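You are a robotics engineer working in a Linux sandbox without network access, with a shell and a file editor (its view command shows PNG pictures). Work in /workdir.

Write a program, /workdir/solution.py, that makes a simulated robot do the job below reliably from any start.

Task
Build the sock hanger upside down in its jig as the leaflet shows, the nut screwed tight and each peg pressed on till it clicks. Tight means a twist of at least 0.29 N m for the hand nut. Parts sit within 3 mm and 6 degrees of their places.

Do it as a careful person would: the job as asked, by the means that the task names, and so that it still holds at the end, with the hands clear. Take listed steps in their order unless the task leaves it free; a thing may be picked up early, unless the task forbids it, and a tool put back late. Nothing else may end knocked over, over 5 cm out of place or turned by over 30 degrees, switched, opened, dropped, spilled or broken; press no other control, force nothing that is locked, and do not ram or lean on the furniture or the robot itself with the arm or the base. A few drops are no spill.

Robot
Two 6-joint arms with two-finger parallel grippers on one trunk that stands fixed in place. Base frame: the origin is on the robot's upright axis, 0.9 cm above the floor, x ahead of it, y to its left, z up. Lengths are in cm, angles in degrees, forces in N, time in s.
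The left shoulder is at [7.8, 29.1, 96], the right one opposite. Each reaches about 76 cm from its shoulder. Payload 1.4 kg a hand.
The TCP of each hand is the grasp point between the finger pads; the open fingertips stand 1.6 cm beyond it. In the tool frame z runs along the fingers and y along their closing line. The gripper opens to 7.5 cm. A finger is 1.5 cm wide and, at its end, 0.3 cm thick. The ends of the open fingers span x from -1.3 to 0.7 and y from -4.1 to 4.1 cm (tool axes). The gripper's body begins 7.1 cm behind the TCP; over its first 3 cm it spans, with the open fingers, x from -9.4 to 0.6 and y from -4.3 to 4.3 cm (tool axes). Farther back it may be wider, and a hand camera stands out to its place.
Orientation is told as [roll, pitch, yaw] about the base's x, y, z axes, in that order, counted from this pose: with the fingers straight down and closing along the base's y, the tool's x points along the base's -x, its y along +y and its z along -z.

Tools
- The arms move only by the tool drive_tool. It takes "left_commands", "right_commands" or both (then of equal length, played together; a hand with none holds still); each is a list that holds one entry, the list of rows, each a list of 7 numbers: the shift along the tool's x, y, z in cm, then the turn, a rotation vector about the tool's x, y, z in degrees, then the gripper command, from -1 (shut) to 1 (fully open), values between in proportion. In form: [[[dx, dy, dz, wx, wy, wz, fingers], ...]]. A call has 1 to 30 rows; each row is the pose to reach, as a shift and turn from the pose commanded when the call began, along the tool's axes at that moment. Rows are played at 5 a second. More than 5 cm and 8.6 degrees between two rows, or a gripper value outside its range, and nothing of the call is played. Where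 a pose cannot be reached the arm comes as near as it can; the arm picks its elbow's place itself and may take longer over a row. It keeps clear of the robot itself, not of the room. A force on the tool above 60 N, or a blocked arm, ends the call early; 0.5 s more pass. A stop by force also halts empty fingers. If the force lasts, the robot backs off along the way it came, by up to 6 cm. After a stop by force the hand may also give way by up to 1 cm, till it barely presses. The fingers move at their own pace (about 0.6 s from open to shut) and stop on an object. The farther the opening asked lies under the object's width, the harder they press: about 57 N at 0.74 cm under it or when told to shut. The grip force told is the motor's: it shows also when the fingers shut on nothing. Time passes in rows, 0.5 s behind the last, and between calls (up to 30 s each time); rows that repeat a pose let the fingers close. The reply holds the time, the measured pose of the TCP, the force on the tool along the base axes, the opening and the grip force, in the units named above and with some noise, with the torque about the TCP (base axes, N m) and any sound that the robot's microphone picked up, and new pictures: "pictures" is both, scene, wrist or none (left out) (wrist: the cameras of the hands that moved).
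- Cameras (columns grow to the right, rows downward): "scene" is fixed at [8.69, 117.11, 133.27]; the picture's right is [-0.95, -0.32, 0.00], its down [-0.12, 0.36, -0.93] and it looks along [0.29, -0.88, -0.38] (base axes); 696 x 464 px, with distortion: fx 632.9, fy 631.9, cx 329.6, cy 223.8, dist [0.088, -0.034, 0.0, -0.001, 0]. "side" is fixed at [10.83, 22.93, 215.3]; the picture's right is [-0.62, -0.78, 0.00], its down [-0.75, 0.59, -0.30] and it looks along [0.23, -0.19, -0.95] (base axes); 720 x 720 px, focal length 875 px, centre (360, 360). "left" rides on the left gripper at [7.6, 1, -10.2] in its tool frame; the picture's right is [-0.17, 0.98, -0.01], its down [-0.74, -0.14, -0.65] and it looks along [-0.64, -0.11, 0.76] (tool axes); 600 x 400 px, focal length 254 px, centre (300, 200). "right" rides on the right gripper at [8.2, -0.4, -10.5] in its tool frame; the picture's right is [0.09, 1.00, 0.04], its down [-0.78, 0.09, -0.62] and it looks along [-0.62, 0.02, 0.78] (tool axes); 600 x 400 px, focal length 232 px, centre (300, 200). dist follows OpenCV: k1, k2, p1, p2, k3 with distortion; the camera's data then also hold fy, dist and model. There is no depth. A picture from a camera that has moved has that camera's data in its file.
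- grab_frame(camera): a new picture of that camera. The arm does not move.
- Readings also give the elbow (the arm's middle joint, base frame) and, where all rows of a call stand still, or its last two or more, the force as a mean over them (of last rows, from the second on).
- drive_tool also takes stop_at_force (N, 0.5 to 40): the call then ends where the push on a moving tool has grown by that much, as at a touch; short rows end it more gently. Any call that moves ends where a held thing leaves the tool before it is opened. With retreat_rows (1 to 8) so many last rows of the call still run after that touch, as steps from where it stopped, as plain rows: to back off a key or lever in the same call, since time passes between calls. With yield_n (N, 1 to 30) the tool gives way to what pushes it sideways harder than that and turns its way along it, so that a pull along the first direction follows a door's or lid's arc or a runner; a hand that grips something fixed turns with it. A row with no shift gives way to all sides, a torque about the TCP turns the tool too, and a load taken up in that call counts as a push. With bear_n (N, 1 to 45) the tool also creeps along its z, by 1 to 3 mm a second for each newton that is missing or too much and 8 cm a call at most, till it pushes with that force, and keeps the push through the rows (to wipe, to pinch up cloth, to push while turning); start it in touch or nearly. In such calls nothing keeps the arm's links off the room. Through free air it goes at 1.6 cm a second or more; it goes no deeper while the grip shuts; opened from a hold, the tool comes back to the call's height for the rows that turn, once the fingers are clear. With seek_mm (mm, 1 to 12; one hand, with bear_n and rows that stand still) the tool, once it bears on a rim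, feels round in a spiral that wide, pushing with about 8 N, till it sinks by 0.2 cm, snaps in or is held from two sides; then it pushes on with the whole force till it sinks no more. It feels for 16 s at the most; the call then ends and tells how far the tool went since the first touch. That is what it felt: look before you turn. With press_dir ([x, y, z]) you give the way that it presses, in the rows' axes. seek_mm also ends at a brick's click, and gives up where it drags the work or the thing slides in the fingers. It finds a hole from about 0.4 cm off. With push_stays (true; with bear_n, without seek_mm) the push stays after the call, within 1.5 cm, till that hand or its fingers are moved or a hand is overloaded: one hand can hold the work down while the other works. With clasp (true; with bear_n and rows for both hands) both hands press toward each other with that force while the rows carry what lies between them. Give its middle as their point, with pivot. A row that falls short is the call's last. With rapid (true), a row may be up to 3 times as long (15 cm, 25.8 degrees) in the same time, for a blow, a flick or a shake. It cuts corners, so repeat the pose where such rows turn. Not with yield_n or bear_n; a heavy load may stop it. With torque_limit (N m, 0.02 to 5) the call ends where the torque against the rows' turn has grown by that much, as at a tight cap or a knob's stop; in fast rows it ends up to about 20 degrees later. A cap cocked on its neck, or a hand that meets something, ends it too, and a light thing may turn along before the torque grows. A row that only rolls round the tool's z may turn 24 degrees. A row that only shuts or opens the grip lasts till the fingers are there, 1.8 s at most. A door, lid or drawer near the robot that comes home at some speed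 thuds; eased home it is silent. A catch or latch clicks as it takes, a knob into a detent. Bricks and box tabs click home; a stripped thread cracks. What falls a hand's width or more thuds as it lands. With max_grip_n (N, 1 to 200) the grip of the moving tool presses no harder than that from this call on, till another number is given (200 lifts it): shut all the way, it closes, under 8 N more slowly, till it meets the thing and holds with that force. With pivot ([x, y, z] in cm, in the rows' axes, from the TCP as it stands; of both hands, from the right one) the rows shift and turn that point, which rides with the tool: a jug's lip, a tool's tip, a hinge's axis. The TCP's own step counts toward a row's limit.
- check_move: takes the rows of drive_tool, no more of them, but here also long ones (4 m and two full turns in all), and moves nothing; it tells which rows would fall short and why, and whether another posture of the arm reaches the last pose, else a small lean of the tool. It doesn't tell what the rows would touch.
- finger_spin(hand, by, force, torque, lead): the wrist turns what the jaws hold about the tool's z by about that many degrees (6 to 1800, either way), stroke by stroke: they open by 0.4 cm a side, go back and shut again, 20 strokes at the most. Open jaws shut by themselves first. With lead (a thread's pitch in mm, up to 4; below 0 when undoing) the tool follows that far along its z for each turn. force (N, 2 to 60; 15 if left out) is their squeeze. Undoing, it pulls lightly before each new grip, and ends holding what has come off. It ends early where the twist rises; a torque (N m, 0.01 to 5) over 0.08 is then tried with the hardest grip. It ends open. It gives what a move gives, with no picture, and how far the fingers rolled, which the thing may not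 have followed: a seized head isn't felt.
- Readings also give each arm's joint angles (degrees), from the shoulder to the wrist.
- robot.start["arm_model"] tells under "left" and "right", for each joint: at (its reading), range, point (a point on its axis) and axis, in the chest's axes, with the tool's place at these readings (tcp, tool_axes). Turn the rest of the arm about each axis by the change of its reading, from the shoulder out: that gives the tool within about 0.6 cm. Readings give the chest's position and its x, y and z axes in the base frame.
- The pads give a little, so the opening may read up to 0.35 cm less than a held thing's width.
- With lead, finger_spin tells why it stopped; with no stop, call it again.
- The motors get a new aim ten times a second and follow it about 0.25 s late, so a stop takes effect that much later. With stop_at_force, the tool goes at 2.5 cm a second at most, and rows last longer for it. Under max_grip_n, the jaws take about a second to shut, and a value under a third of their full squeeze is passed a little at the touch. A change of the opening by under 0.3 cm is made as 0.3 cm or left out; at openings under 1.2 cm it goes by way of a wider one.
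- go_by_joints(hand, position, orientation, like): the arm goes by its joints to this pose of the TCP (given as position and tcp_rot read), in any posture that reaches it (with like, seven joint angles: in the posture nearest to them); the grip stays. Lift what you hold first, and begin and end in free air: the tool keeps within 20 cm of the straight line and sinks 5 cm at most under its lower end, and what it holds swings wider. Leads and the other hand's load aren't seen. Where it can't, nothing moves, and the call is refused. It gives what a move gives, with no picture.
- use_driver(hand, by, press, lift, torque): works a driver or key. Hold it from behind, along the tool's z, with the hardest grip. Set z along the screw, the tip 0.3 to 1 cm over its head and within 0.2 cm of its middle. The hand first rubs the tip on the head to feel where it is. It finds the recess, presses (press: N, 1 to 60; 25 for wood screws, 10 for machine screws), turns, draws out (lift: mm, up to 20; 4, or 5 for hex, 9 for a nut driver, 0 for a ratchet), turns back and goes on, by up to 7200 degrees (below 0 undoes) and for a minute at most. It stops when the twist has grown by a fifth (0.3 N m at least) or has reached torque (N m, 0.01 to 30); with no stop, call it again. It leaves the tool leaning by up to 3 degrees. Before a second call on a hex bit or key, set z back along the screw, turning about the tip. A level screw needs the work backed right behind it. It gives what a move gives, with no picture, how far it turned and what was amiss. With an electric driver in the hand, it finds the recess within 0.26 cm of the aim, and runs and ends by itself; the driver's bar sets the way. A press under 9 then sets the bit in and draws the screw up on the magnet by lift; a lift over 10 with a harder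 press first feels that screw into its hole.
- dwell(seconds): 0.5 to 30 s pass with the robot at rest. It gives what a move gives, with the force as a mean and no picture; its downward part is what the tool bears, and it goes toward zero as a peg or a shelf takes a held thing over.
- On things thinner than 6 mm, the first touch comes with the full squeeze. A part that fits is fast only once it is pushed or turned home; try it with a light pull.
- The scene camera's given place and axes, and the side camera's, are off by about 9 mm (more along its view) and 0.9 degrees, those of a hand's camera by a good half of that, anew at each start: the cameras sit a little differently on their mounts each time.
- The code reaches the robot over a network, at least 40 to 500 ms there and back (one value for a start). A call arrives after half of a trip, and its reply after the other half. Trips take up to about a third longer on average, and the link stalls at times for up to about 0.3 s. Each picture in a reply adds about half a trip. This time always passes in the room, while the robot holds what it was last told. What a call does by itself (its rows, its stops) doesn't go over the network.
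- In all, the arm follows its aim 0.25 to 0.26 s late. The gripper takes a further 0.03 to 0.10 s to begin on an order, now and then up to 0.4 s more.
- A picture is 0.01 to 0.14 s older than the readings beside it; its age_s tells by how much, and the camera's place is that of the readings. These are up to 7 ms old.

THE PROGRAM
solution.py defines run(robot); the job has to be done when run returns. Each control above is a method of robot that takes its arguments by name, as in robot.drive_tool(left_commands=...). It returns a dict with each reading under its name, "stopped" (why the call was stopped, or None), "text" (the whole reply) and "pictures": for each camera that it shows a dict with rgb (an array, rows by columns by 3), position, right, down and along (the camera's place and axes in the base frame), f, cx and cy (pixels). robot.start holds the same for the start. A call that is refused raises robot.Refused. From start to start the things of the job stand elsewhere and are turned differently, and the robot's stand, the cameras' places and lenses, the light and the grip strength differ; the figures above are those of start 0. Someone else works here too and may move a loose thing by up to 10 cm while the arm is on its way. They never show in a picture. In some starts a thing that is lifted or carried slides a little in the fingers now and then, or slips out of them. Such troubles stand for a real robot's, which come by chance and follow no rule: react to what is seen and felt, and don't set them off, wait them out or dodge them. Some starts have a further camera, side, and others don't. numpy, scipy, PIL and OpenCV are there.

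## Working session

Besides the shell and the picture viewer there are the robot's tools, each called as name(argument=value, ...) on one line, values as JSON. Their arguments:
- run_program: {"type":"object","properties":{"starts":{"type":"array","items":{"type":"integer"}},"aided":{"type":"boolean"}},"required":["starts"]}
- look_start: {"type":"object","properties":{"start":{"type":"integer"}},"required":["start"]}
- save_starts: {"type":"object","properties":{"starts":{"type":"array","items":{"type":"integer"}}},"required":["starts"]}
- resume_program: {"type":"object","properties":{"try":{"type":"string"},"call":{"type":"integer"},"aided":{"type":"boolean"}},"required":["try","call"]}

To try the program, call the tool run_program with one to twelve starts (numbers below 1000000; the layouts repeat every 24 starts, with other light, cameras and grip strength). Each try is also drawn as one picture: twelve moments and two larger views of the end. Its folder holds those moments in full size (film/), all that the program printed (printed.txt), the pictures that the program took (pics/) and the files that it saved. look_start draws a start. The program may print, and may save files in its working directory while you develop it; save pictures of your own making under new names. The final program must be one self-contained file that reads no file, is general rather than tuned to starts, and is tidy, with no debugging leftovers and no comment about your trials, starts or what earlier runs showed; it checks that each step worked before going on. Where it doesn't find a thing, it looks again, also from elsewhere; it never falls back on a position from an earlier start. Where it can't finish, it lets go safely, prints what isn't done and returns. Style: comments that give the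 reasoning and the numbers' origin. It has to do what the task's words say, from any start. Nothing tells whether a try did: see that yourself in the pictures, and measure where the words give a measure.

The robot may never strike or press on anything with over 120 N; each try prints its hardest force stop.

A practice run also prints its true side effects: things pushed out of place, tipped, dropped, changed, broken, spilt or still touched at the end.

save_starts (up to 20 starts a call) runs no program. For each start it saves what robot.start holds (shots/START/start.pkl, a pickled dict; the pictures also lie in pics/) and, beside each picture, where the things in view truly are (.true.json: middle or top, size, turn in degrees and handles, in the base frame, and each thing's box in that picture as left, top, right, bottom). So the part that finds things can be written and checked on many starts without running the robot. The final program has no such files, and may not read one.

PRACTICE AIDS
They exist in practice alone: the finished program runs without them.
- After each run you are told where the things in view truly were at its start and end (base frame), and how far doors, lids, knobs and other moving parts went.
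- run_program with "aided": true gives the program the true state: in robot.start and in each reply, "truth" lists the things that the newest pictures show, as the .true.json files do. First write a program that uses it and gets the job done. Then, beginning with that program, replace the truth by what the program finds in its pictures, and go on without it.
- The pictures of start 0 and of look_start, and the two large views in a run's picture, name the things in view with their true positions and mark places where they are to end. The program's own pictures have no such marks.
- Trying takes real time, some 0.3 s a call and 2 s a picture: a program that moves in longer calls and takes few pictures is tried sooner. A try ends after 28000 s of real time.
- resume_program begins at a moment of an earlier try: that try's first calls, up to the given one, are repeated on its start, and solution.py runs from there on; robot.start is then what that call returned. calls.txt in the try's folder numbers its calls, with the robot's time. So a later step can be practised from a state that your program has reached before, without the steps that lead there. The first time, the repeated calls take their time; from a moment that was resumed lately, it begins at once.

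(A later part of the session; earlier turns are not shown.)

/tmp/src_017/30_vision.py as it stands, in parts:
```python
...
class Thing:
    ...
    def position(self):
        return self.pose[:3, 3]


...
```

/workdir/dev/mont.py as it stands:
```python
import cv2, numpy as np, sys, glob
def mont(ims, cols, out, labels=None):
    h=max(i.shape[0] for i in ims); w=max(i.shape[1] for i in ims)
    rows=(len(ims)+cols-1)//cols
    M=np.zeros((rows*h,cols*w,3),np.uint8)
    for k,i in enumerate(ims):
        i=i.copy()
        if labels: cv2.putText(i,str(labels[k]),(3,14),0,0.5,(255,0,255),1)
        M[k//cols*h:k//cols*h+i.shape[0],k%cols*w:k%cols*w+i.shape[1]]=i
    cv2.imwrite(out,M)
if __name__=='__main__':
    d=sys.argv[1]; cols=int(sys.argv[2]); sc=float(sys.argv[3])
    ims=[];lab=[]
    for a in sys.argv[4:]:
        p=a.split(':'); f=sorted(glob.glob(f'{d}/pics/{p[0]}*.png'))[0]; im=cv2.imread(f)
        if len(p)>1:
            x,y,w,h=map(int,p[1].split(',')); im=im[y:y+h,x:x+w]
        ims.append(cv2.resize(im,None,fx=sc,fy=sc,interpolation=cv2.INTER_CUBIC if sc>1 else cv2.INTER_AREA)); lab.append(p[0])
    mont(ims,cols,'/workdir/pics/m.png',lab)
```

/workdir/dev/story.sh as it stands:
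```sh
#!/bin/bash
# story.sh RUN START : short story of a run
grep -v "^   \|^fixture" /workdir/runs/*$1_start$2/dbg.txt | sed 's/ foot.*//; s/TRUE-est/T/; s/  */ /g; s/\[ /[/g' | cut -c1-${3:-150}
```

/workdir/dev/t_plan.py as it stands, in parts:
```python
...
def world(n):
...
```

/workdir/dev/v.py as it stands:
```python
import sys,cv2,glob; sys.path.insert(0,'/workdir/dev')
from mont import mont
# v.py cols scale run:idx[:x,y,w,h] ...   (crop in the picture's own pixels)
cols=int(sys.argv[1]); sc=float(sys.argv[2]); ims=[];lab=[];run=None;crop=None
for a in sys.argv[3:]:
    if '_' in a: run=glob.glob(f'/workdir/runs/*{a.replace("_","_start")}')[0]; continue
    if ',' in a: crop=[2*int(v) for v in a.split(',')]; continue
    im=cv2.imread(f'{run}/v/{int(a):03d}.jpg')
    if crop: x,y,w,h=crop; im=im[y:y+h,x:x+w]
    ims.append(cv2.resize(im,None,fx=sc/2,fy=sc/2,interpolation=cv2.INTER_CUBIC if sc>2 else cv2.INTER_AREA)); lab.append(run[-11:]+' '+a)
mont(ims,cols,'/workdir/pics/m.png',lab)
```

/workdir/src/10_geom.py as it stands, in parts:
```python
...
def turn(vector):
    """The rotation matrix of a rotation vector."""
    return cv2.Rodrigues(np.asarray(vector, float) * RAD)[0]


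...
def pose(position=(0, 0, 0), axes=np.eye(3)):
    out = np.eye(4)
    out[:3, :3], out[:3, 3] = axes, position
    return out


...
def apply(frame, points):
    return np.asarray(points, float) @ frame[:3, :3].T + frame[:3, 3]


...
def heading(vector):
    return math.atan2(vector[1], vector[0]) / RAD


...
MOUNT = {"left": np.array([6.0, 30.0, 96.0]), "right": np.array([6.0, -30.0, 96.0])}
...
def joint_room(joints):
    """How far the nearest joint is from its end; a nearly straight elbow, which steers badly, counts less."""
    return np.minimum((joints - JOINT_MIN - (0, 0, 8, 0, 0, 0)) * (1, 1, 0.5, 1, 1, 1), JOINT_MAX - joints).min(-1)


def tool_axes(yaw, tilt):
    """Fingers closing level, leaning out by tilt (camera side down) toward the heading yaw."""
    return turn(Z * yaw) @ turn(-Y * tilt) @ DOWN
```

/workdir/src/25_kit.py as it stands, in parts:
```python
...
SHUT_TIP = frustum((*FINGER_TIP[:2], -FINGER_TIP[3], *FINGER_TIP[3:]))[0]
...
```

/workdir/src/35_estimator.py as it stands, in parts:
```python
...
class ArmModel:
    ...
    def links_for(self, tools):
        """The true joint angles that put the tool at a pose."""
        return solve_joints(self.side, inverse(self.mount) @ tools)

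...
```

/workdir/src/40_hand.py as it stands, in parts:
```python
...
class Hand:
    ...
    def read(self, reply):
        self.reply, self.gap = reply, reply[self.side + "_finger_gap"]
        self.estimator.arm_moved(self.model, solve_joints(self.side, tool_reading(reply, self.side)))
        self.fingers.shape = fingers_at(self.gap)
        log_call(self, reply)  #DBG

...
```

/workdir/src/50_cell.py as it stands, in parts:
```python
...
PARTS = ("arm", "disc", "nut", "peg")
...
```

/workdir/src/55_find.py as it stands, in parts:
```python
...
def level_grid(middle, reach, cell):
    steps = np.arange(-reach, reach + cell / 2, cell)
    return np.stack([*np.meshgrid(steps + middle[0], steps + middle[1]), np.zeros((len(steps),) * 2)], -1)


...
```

run_program(starts=[31,37], aided=true)

```text
start 31: the program ran to its end; ended at 177 s after 64 calls; force stops 0; side effects: none; picture: runs/022_start31/film.png
truly, at the start (base frame, cm): hanger arm middle [41.2, 17.8, 75.8], turned 7.0 degrees; hanger arm middle [56.3, 32.5, 75.8], turned -56.0 degrees; hanger arm middle [49.1, 36.4, 75.8], turned -81.0 degrees; hanger arm middle [41.6, 35.2, 75.8], turned 65.0 degrees; clamp disc middle [73.5, 11.3, 75.2], turned 11.0 degrees; swivel peg middle [59.3, -31.5, 75.5], turned 28.0 degrees; swivel peg middle [37.7, -13.2, 75.5], turned 173.0 degrees; swivel peg middle [33.1, -28.5, 75.5], turned 137.0 degrees; swivel peg middle [50.2, -10.0, 76.5], turned -88.0 degrees; swivel peg middle [71.7, -4.1, 75.5], turned 16.0 degrees; swivel peg middle [54.5, -16.6, 75.5], turned 69.0 degrees; swivel peg middle [55.4, -11.1, 76.5], turned -153.0 degrees; swivel peg middle [54.1, -38.8, 75.5], turned 125.0 degrees; hand nut middle [67.6, -15.7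, 76.1], turned 68.0 degrees; swivel peg middle [33.3, -17.4, 75.5], turned 171.0 degrees; pin board middle [45.8, -26.7, 75.6], turned -93.0 degrees
truly, at the end (base frame, cm): hanger arm middle [41.2, 17.8, 75.8], turned 7.0 degrees; hanger arm middle [56.3, 32.5, 75.8], turned -56.0 degrees; hanger arm middle [49.1, 36.4, 75.8], turned -81.0 degrees; hanger arm middle [41.6, 35.2, 75.8], turned 65.0 degrees; clamp disc middle [68.7, 16.8, 75.2], turned 7.0 degrees; swivel peg middle [59.3, -31.5, 75.5], turned 28.0 degrees; swivel peg middle [37.7, -13.2, 75.5], turned 173.0 degrees; swivel peg middle [33.1, -28.5, 75.5], turned 137.0 degrees; swivel peg middle [50.2, -10.0, 76.5], turned -88.0 degrees; swivel peg middle [69.4, -1.3, 75.5], turned -153.0 degrees; swivel peg middle [54.5, -16.6, 75.5], turned 69.0 degrees; swivel peg middle [55.4, -11.1, 76.5], turned -153.0 degrees; swivel peg middle [54.1, -38.8, 75.5], turned 125.0 degrees; hand nut middle [67.6, -15.7, 76.1], turned 68.0 degrees; swivel peg middle [33.3, -17.4, 75.5], turned 171.0 degrees; leaflet middle [88.4, 0.7, 87.6], turned -92.0 degrees

start 37: the program ran to its end; ended at 202 s after 64 calls; force stops 0; side effects: none; picture: runs/022_start37/film.png
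truly, at the start (base frame, cm): hanger arm middle [41.4, 24.6, 75.5], turned -57.0 degrees; hanger arm middle [22.7, 19.9, 75.5], turned -42.0 degrees; hanger arm middle [31.1, 24.3, 75.5], turned -61.0 degrees; hanger arm middle [50.4, 34.0, 75.5], turned 91.0 degrees; clamp disc middle [58.4, 19.7, 74.9], turned -55.0 degrees; swivel peg middle [30.1, 0.0, 75.7], turned -143.0 degrees; swivel peg middle [76.3, -21.4, 75.2], turned 170.0 degrees; swivel peg middle [42.9, -19.1, 75.2], turned 146.0 degrees; swivel peg middle [39.6, -5.7, 76.2], turned 167.0 degrees; swivel peg middle [44.9, -27.2, 75.2], turned 54.0 degrees; swivel peg middle [59.5, -6.5, 76.2], turned -67.0 degrees; swivel peg middle [48.8, -35.2, 75.2], turned 132.0 degrees; swivel peg middle [39.1, -18.2, 75.2], turned -114.0 degrees; hand nut middle [62.9, -35.8, 75.8], turned -84.0 degrees; swivel peg middle [65.8, 0.3, 75.2], turned 33.0 degrees; hanger hub middle [47.0, 1.1, 80.6], turned -59.0 degrees
truly, at the end (base frame, cm): hanger arm middle [41.4, 24.6, 75.5], turned -57.0 degrees; hanger arm middle [22.7, 19.9, 75.5], turned -42.0 degrees; hanger arm middle [31.1, 24.3, 75.5], turned -61.0 degrees; hanger arm middle [50.4, 34.0, 75.5], turned 91.0 degrees; clamp disc middle [58.4, 19.7, 74.9], turned -55.0 degrees; swivel peg middle [30.1, 0.0, 75.7], turned -143.0 degrees; swivel peg middle [70.8, -14.2, 75.2], turned 157.0 degrees; swivel peg middle [44.7, -20.6, 75.2], turned -150.0 degrees; swivel peg middle [39.6, -5.7, 76.2], turned 167.0 degrees; swivel peg middle [44.9, -27.2, 75.2], turned 54.0 degrees; swivel peg middle [59.5, -6.5, 76.2], turned -67.0 degrees; swivel peg middle [48.8, -35.2, 75.2], turned 132.0 degrees; swivel peg middle [39.1, -18.2, 75.2], turned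 -114.0 degrees; hand nut middle [62.9, -35.8, 75.8], turned -84.0 degrees; swivel peg middle [65.8, 0.3, 75.2], turned 33.0 degrees; pin board middle [58.7, -22.8, 75.3], turned -75.0 degrees
```

```bash
cd /workdir; dev/story.sh 022 31 220; echo; dev/story.sh 022 37 220; grep -n "rake" runs/022_start31/dbg.txt | cut -c1-230 | head -14
```

```text
STOCK 1.003 [('teal', 2.0, 0.29), ('teal', 1.6, 0.09), ('blue', 2, 0.3), ('blue', 1.3, 0.25), ('red', 2, 0.3), ('teal', 1.6, 0.09), ('teal', 2, 0.16), ('blue', 2.0, 0.3), ('dark', 2, 0.0), ('yellow', 2.0, 0.3), ('yellow'
SAVED stock clock 70.2
CLEAR? orange [74.11 10.38 74.36] None None
RAKE orange [74.1 10.39 74.76] cost 42.4 left tip [0.37 -1.21 0.62] shift [-3.5 6.06 0. ] [-12. 85. -55. 10. -3. -98.]
SETBACK the disc is not where it was
SAVED ready0 clock 92.0
CLEAR? orange [72.85 10.01 75.03] None None
RAKE orange [72.85 10. 75.43] cost 38.7 left tip [-0.43 0.18 0.75] shift [-3.5 6.06 0. ] [-12. 75. -36. 1. -3. -97.]
 RAKED T [-0.41 1.63 -0.21] tilt 0/0 yaw 7.0/0
SAVED ready1 clock 105.4
CLEAR? orange [72.66 10.61 74.43] None None
RAKE orange [72.66 10.61 74.83] cost 37.5 left tip [-0.4 0.17 0.68] shift [-3.5 6.06 0. ] [-11. 78. -46. 13. -3. -97.]
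 RAKED T [-3.67 6.28 0.35] tilt 0/0 yaw 7.0/-0
SAVED ready2 clock 119.3
CLEAR? yellow [69.52 -5.63 75.29] None None
RAKE yellow [72.07 -4.89 75.13] cost 51.0 right tip [0.65 0.19 0.85] shift [-3.46 2. 0. ] [25. 81. -52. 11. -3. -67.]
 RAKED T [-1.76 1.76 0.41] tilt 93/94 yaw 124.0/-177
SAVED ready3 clock 149.7
CLEAR? yellow [68.78 -5.03 75.28] None None
RAKE yellow [71.01 -3.57 75.1 ] cost 48.8 right tip [-0.19 1.01 0.85] shift [3.5 -6.06 0. ] [27. 77. -43. 7. -3. -67.]
 RAKED T [-1.7 2.22 0.39] tilt 93/94 yaw -153.0/124
SAVED ready4 clock 163.3
CLEAR? yellow [67.82 -1.91 75.28] None None
SETBACK a yellow peg is out of reach
SAVED ready5 clock 170.2
CLEAR? yellow [67.82 -1.91 75.28] None None
SETBACK a yellow peg is out of reach
SAVED ready6 clock 177.3

STOCK 1.027 [('teal', 2, 0.15), ('teal', 1.4, 0.08), ('yellow', 2, 0.3), ('yellow', 1.6, 0.23), ('orange', 2, 0.0), ('yellow', 1.1, 0.15), ('blue', 2, 0.3), ('blue', 1.2, 0.17), ('teal', 2, 0.16), ('teal', 1.6, 0.07), ('
SAVED stock clock 97.5
CLEAR? yellow [44.24 -20.56 75.42] 13.9 12.0
PICK peg yellow right (2.85, -0.47, 180, 0) 0 [44.24 -20.56 75.42] cost 12.0 relay
 lifted gap 1.12 T [1.1 -0.19 -0.43] tilt 92/89 yaw 90.0/25
 laid True T [1.1 -0.09 -0.18] tilt 93/91 yaw -150.0/41
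SAVED ready0 clock 133.6
CLEAR? blue [77.6 -21.23 75.36] None None
RAKE blue [74.91 -20.71 75.44] cost 34.2 right tip [2.16 0.46 1.14] shift [-6. 0. 0.] [6. 75. -31. -13. 24. -83.]
SETBACK the peg is not where it was
SAVED ready1 clock 147.1
CLEAR? blue [78.4 -22.06 75.03] None None
RAKE blue [75.7 -21.65 74.95] cost 35.0 right tip [1.91 -0.62 0.57] shift [-6.93 4. 0. ] [4. 78. -42. 0. 22. -85.]
 RAKED yaw before 171.33096390788495
SAVED ready2 clock 158.7
CLEAR? blue [77.37 -21.03 75.42] None None
RAKE blue [74.79 -20.14 75.29] cost 34.7 right tip [2.06 -0.67 1.29] shift [-6.06 3.5 0. ] [12. 75. -32. -16. -4. -67.]
 RAKED T [-0.05 1.2 -0.08] tilt 93/93 yaw 157.0/-27
SAVED ready3 clock 173.8
CLEAR? blue [76.77 -19.7 75.44] None None
RAKE blue [74.26 -18.61 75.29] cost 34.9 right tip [1.89 -0.62 1.27] shift [-6.06 3.5 0. ] [7. 74. -34. -2. 22. -85.]
 RAKED T [1.13 1.61 -0.08] tilt 93/93 yaw 171.0/-27
SAVED ready4 clock 186.8
CLEAR? blue [77.51 -17.18 75.46] None None
RAKE blue [74.82 -16.72 75.28] cost 35.5 right tip [1.88 -0.62 0.9 ] shift [-6.93 4. 0. ] [8. 77. -40. 0. 22. -85.]
 RAKED T [-3.96 2.77 -0.12] tilt 93/93 yaw 157.0/-22
SAVED ready5 clock 201.9
CLEAR? red [63.6 3.71 75.26] 13.2 12.9
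436:   . t86.3 l travel<rake [73.13  9.05 87.98] lag [ 0.2  0.7  1.4 -3.1 -0.7 -2.5] F [-9.5, 1.1, 2.4] gap 0.0  
437:   . t88.2 l travel<rake [73.28  9.02 79.66] lag [ 0.1 -0.3  2.5 -3.6  0.  -0.5] F [-9.5, 0.9, 3.0] gap 0.0  
449:   . t96.5 l travel<rake [70.89 10.11 80.79] lag [ 0.4  1.9 -0.2 -1.5  0.6 -0.4] F [1.8, -0.7, 2.5] gap 0.0  
456:   . t105.4 l rake<make_ready [68.47 15.95 82.12] lag [ 0.6 -1.4 -0.2  2.  -0.8 -0.3] F [3.4, -1.2, -3.1] gap 0.0  
465:   . t110.2 l travel<rake [71.15 10.65 80.76] lag [ 0.3  1.9  0.7 -1.9  0.5 -0.6] F [-0.6, -0.1, 3.5] gap 0.0  
472:   . t119.3 l rake<make_ready [67.94 16.71 81.12] lag [ 0.3 -1.8  0.3  1.2 -0.5 -0.2] F [3.9, -1.4, -3.8] gap 0.0  
535:   . t140.5 r travel<rake [71.3  -4.38 80.43] lag [-0.5  1.7  0.8 -1.7 -0.8 -0.8] F [2.2, 2.0, 2.4] gap 0.0  
545:   . t149.7 r rake<make_ready [68.34 -3.06 80.94] lag [ 0.  -1.7 -1.5  1.9 -0.7 -1. ] F [-0.6, -0.9, -4.8] gap 0.0  
557:   . t155.6 r travel<rake [69.46 -3.28 80.2 ] lag [-0.1  2.  -0.4 -1.5  0.8 -1.1] F [0.9, 0.6, 3.5] gap 0.0  
566:   . t163.3 r rake<make_ready [73.41 -9.12 80.95] lag [ 0.1 -2.1 -0.4  0.7 -1.4 -0.9] F [4.7, 1.9, -3.1] gap 0.0  
```

```bash
cd /workdir && sed -n 434,480p runs/022_start31/dbg.txt | cut -c1-170; grep -n "RAKE " -A14 runs/022_start37/dbg.txt | grep "RAKE\|blue.*sup\|rake" | cut -c1-170
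```

```text
CLEAR? orange [74.11 10.38 74.36] None None
RAKE orange [74.1  10.39 74.76] cost 42.4 left tip [ 0.37 -1.21  0.62] shift [-3.5   6.06  0.  ] [-12.  85. -55.  10.  -3. -98.]
   . t86.3 l travel<rake [73.13  9.05 87.98] lag [ 0.2  0.7  1.4 -3.1 -0.7 -2.5] F [-9.5, 1.1, 2.4] gap 0.0  
   . t88.2 l travel<rake [73.28  9.02 79.66] lag [ 0.1 -0.3  2.5 -3.6  0.  -0.5] F [-9.5, 0.9, 3.0] gap 0.0  
      v200 jig wood sup 0.00 out 217 shown 0.04 sur 0.6 [-0.01 -0.    0.02 -0.04 -0.15 -0.04 -0.  ]
      review orange [74.1  10.39 74.76] w 2.16 [(0.98, 0.85)] trust 2.0 bias 0.00
      v200 disc orange sup 0.99 out 254 shown 1.00 sur 7.4 [-1.1  -0.28  0.48  0.61  0.37 -1.45 -0.01]
      v200 disc orange sup 0.99 out 258 shown 1.00 sur 0.4 [-0.04 -0.03  0.05 -0.04  0.09 -0.78 -0.  ]
SETBACK the disc is not where it was
   . t89.3 l relax<recover<run [74.17  8.66 81.84] lag [ 0.2 -0.4  2.6 -0.  -0.2  0. ] F [-13.9, 2.3, 1.9] gap 0.0  
   . t90.6 l grip<recover<run [74.08  8.72 81.67] lag [ 0.1 -0.4  2.6 -0.4 -0.2  0. ] F [-13.9, 2.5, 2.1] gap 1.3  
   . t92.0 l move<recover [74.2   8.61 85.79] lag [ 0.1 -2.  -0.9  1.8  0.1  0. ] F [3.4, -0.9, -4.1] gap 1.3  
SAVED ready0 clock 92.0
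CLEAR? orange [72.85 10.01 75.03] None None
RAKE orange [72.85 10.   75.43] cost 38.7 left tip [-0.43  0.18  0.75] shift [-3.5   6.06  0.  ] [-12.  75. -36.   1.  -3. -97.]
   . t96.5 l travel<rake [70.89 10.11 80.79] lag [ 0.4  1.9 -0.2 -1.5  0.6 -0.4] F [1.8, -0.7, 2.5] gap 0.0  
      v201 jig wood sup 0.67 out 246 shown 0.05 sur 4.4 [-0.56  0.03  0.26 -0.09  0.55 -0.22 -0.  ]
      review orange [72.85 10.   75.43] w 2.04 [(0.98, 0.87)] trust 2.0 bias 0.00
      v201 disc orange sup 0.96 out 226 shown 1.00 sur 4.1 [ 0.4  -0.09  0.07 -0.38  0.24  1.29 -0.  ]
   . t97.9 l move<settle [70.84 10.18 77.51] lag [ 0.6  1.5 -2.1 -1.4  0.8 -0.6] F [-16.9, 2.8, 4.1] gap 0.0  
   . t99.0 l move<settle [71.44 10.09 78.46] lag [ 0.6  1.4 -0.4  0.6  0.7 -0.6] F [-16.6, 2.9, 2.9] gap 0.0  
   . t100.1 l move<settle [71.51 10.09 78.5 ] lag [ 0.6  1.3  1.3 -2.1  0.7 -0.5] F [1.6, 0.0, 2.8] gap 0.0  
   . t105.4 l rake<make_ready [68.47 15.95 82.12] lag [ 0.6 -1.4 -0.2  2.  -0.8 -0.3] F [3.4, -1.2, -3.1] gap 0.0  
  RAKED TRUE-est [-0.41  1.63 -0.21] tilt 0/0 yaw 7.0/0 foot [74.8, 75.6] yaw before 0.37218262364231663
      v202 jig wood sup 1.00 out 105 shown 0.03 sur 4.1 [-0.42  0.02 -0.18  0.52  0.66  0.06 -0.  ]
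      prove orange [72.66 10.65 74.62] sup 0.99 shown 0.81 out 172 sur 0.8
      review orange [72.63 10.62 74.84] w 1.09 [(0.99, 0.9)] trust 1.1 bias 0.00
      v202 disc orange sup 0.99 out 172 shown 0.81 sur 0.5 [ 0.04 -0.   -0.05 -0.06  0.03  0.06 -0.  ]
SAVED ready1 clock 105.4
CLEAR? orange [72.66 10.61 74.43] None None
RAKE orange [72.66 10.61 74.83] cost 37.5 left tip [-0.4   0.17  0.68] shift [-3.5   6.06  0.  ] [-11.  78. -46.  13.  -3. -97.]
   . t110.2 l travel<rake [71.15 10.65 80.76] lag [ 0.3  1.9  0.7 -1.9  0.5 -0.6] F [-0.6, -0.1, 3.5] gap 0.0  
      v203 jig wood sup 0.05 out 223 shown 0.05 sur 1.1 [-0.    0.06  0.1  -0.    0.01  0.05 -0.  ]
      review orange [72.66 10.61 74.83] w 1.97 [(0.99, 0.88)] trust 2.0 bias 0.00
      v203 disc orange sup 0.98 out 238 shown 1.00 sur 4.2 [-0.39 -0.29  0.29  0.21 -0.75 -0.73 -0.  ]
   . t111.7 l move<settle [70.85 10.83 77.98] lag [ 0.2  1.9  0.6 -2.2  0.8 -1. ] F [1.9, 0.1, 2.9] gap 0.0  
   . t112.9 l move<settle [71.22 10.84 77.94] lag [ 0.4  1.2  0.1 -1.6  0.7 -1. ] F [-19.3, 4.0, 3.4] gap 0.0  
   . t114.0 l move<settle [70.6  11.   76.88] lag [ 0.4 -2.2  0.1  1.2  0.7 -0.7] F [17.2, -3.6, -5.7] gap 0.0  
   . t119.3 l rake<make_ready [67.94 16.71 81.12] lag [ 0.3 -1.8  0.3  1.2 -0.5 -0.2] F [3.9, -1.4, -3.8] gap 0.0  
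  RAKED TRUE-est [-3.67  6.28  0.35] tilt 0/0 yaw 7.0/-0 foot [74.8, 75.6] yaw before -0.09287677344981125
      v204 jig wood sup 1.00 out 98 shown 0.02 sur 3.6 [-0.52  0.07 -0.12  0.05  0.57 -0.14 -0.  ]
      review teal [57.47 31.51 75.29] w 0.00 [(0.0, 0.0), (0.0, 0.0)] trust 1.6 bias 0.09
      prove orange [68.81 15.8  74.78] sup 0.97 shown 1.00 out 236 sur 0.7
      review orange [68.83 15.77 74.83] w 2.04 [(0.97, 0.88)] trust 2.0 bias 0.00
      v204 disc orange sup 0.97 out 236 shown 1.00 sur 0.4 [-0.   -0.   -0.    0.15  0.18  0.4   0.  ]
SAVED ready2 clock 119.3
   . t124.5 l travel<travel [ 15.7   47.98 102.84] lag [ 0.6 -1.1  1.   1.5  0.7  1.5] F [4.9, 3.3, 4.2] gap 0.0  
614:RAKE blue [ 74.91 -20.71  75.44] cost 34.2 right tip [2.16 0.46 1.14] shift [-6.  0.  0.] [  6.  75. -31. -13.  24. -83.]
615-   . t142.4 r travel<rake [ 75.76 -21.04  80.42] lag [-0.2  1.6 -0.9 -2.6  0.9 -0.7] F [-12.0, -1.5, 4.4] gap 0.0  
621-      v206 peg blue sup 0.28 out 381 shown 1.00 sur 3.7 [ -0.58  -1.05  -0.15 -18.87   4.69   8.11  -0.  ]
622-      v206 peg blue sup 0.96 out 285 shown 1.00 sur 0.0 [ 0.    0.01 -0.    0.13 -0.04 -0.06  0.  ]
629:RAKE blue [ 75.7  -21.65  74.95] cost 35.0 right tip [ 1.91 -0.62  0.57] shift [-6.93  4.    0.  ] [  4.  78. -42.   0.  22. -85.]
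630-   . t151.2 r travel<rake [ 75.82 -22.7   78.51] lag [-0.2  1.4 -1.  -1.4 -0.6 -0.7] F [-9.9, -0.5, 3.6] gap 0.0  
634-      v207 peg blue sup 0.95 out 296 shown 1.00 sur 0.8 [ 0.02  0.05 -0.03 -0.5  -0.21  0.12  0.  ]
636-   . t158.7 r rake<make_ready [ 69.99 -19.1   80.6 ] lag [ 0.3 -1.8  0.8  1.6  1.2 -0.7] F [9.4, 1.3, -4.4] gap 0.0  
637-  RAKED  yaw before 171.33096390788495
649:RAKE blue [ 74.79 -20.14  75.29] cost 34.7 right tip [ 2.06 -0.67  1.29] shift [-6.06  3.5   0.  ] [ 12.  75. -32. -16.  -4. -67.]
650-   . t163.8 r travel<rake [ 75.4  -21.08  80.87] lag [ 0.5  2.2 -2.3  2.1 -1.6  1.1] F [-16.0, -4.3, 4.3] gap 0.0  
653-      v209 peg blue sup 0.98 out 261 shown 1.00 sur 2.9 [-0.17 -0.18 -0.38  0.27  0.43 -0.59 -0.  ]
657-   . t173.8 r rake<make_ready [ 69.62 -17.9   81.18] lag [ 0.5 -1.8  1.   1.1 -1.1 -0.6] F [7.8, 1.7, -5.4] gap 0.0  
658-  RAKED TRUE-est [-0.05  1.2  -0.08] tilt 93/93 yaw 157.0/-27 foot [74.2, 76.2] yaw before 160.6113145499298
663-      prove blue [ 74.13 -18.65  75.08] sup 0.99 shown 1.00 out 209 sur 1.8
668:RAKE blue [ 74.26 -18.61  75.29] cost 34.9 right tip [ 1.89 -0.62  1.27] shift [-6.06  3.5   0.  ] [  7.  74. -34.  -2.  22. -85.]
669-   . t179.0 r travel<rake [ 75.17 -20.23  81.27] lag [-0.3  2.2 -1.9  2.   1.6 -1.2] F [-17.5, -0.8, 2.4] gap 0.0  
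674-      v211 peg blue sup 0.96 out 241 shown 1.00 sur 3.4 [-0.2  -0.57 -0.26  0.2   0.2  -0.62 -0.  ]
676-   . t186.8 r rake<make_ready [ 69.44 -16.85  81.57] lag [ 0.3 -2.  -0.7  1.5  1.1 -0.6] F [0.8, 1.2, -4.0] gap 0.0  
677-  RAKED TRUE-est [ 1.13  1.61 -0.08] tilt 93/93 yaw 171.0/-27 foot [74.2, 76.2] yaw before 156.3247231989149
682-      v212 peg blue sup 0.68 out 45 shown 0.44 sur 0.6 [ 0.07  0.05  0.03 -2.61 -3.63  2.    0.  ]
692:RAKE blue [ 74.82 -16.72  75.28] cost 35.5 right tip [ 1.88 -0.62  0.9 ] shift [-6.93  4.    0.  ] [  8.  77. -40.   0.  22. -85.]
693-   . t191.5 r travel<rake [ 75.59 -18.28  80.53] lag [-0.3  2.1 -2.1  1.8  1.5 -1. ] F [-18.8, -2.2, 3.4] gap 0.0  
699-      v213 peg blue sup 0.95 out 264 shown 1.00 sur 2.9 [-0.04 -0.55 -0.13 -0.51  1.48  0.59  0.  ]
703-   . t201.9 r rake<make_ready [ 69.33 -14.46  81.77] lag [ 0.4 -1.6 -0.5  1.2  1.2 -0.7] F [0.9, -0.6, -4.9] gap 0.0  
704-  RAKED TRUE-est [-3.96  2.77 -0.12] tilt 93/93 yaw 157.0/-22 foot [74.2, 76.2] yaw before 170.93035333193382
```

```bash
cd /workdir && python dev/v.py 3 0.42 022_31 201 202 203 204 && cp pics/m.png pics/m1.png && python dev/v.py 3 0.42 022_37 207 208 209 210 211 213; ls runs/022_start31/film
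```

```text
00_0s.png
01_13s.png
02_27s.png
03_52s.png
04_67s.png
05_81s.png
06_92s.png
07_105s.png
08_119s.png
09_150s.png
10_167s.png
11_177s.png
```

View /workdir/pics/m1.png

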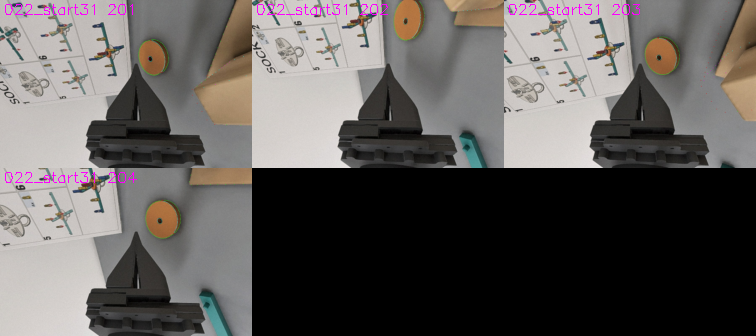

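View /workdir/pics/m.png

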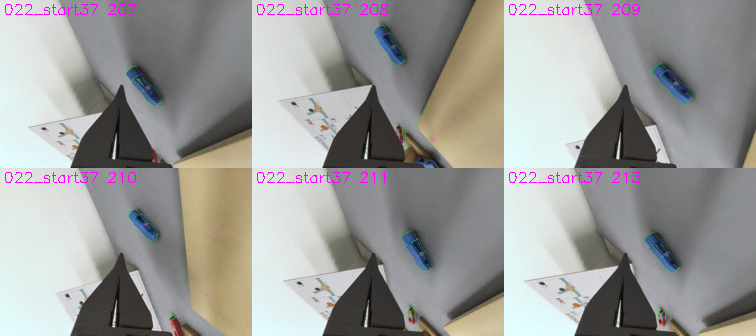

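```bash
cd /workdir && cat > dev/t_touch.py <<'EOF'
import sys; sys.argv=sys.argv[:1]
exec(open('/workdir/dev/t_plan.py').read())
ims=[]
for n in (31,10,37,29):
    W=world(n); t0=time.time(); c=np.array([W.hub.position[0]+(8 if n!=29 else -3),W.hub.position[1]]).round()
    H=np.zeros((480,480),np.float32)
    for t in W.things+[W.shelf]:
        if t.kind in PARTS: continue
        for co in t.shape.corners:
            P=apply(t.pose,co*(W.scale if t.scales else 1)); m=np.zeros_like(H); cv2.fillConvexPoly(m,cv2.convexHull(np.int32((P[:,1::-1]*2+240)*8)),float(P[:,2].max()-W.table),shift=3); H=np.maximum(H,m)
    Hd=cv2.dilate(H,np.ones((3,3),np.uint8))
    g=level_grid(c,24,1.0); ci=np.int32(g[...,:2]*2+240.5); floor=H[ci[...,0],ci[...,1]]; g[...,2]=W.table+floor+0.4
    cnt=np.zeros((2,)+floor.shape)
    for hi,h in enumerate(W.hands):
        loc=np.vstack([h.FINGER_POINTS,h.FINGER_POINTS*(1,-1,1,1),h.body])
        for sw,ti,ro in itertools.product(range(-60,61,15),(-20,0,15,28,38,45,50,55,60),(0,-25,25,-50,50,-75,75,-90,90,-105,105)):
            A=tool_axes(heading(c-MOUNT[h.side][:2])+sw,ti)@turn(Z*ro); tip=min(SHUT_TIP@A.T,key=lambda c:c[2])
            T=np.tile(pose(axes=A),floor.shape+(1,1)); T[...,:3,3]=g-tip
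            ok=(joint_room(h.model.links_for(T))>1)&(floor<1.2)
            if not ok.any(): continue
            P=loc[:,:3]@A.T-tip; P[:,2]-=0.5*loc[:,3]; P=P[P[:,2]<13]
            cc=ci[ok][:,None]+np.int32(np.round(P[:,:2]*2))
            cnt[hi][ok]+=(P[:,2]+floor[ok][:,None]+0.4>Hd[cc[...,0],cc[...,1]]).all(1)
    im=np.zeros(floor.shape+(3,),np.uint8); f=lambda c:np.uint8(np.where(c>0,70+np.clip(np.log(c+1e-9)*36,0,185),0)); im[...,2]=f(cnt[0]); im[...,1]=f(cnt[1]); im[floor>1.2]=(255,0,0)
    im=cv2.resize(im.transpose(1,0,2)[::-1,::-1],None,fx=10,fy=10,interpolation=cv2.INTER_NEAREST)
    Pp=lambda q:np.int32(np.stack([245-(q[...,1]-c[1])*10,245-(q[...,0]-c[0])*10],-1))
    for t in W.things:
        for co in t.shape.corners: cv2.polylines(im,[cv2.convexHull(Pp(apply(t.pose,co*(W.scale if t.scales else 1))))],True,(255,255,255),1,cv2.LINE_AA)
    ims.append(im); print(n,time.time()-t0)
cv2.imwrite('/workdir/pics/m.png',np.vstack([np.hstack(ims[:2]),np.hstack(ims[2:])]))
EOF
python dev/t_touch.py
```

```text
31 9.84666657447815
10 10.15203332901001
37 10.624799966812134
29 16.00052833557129
```

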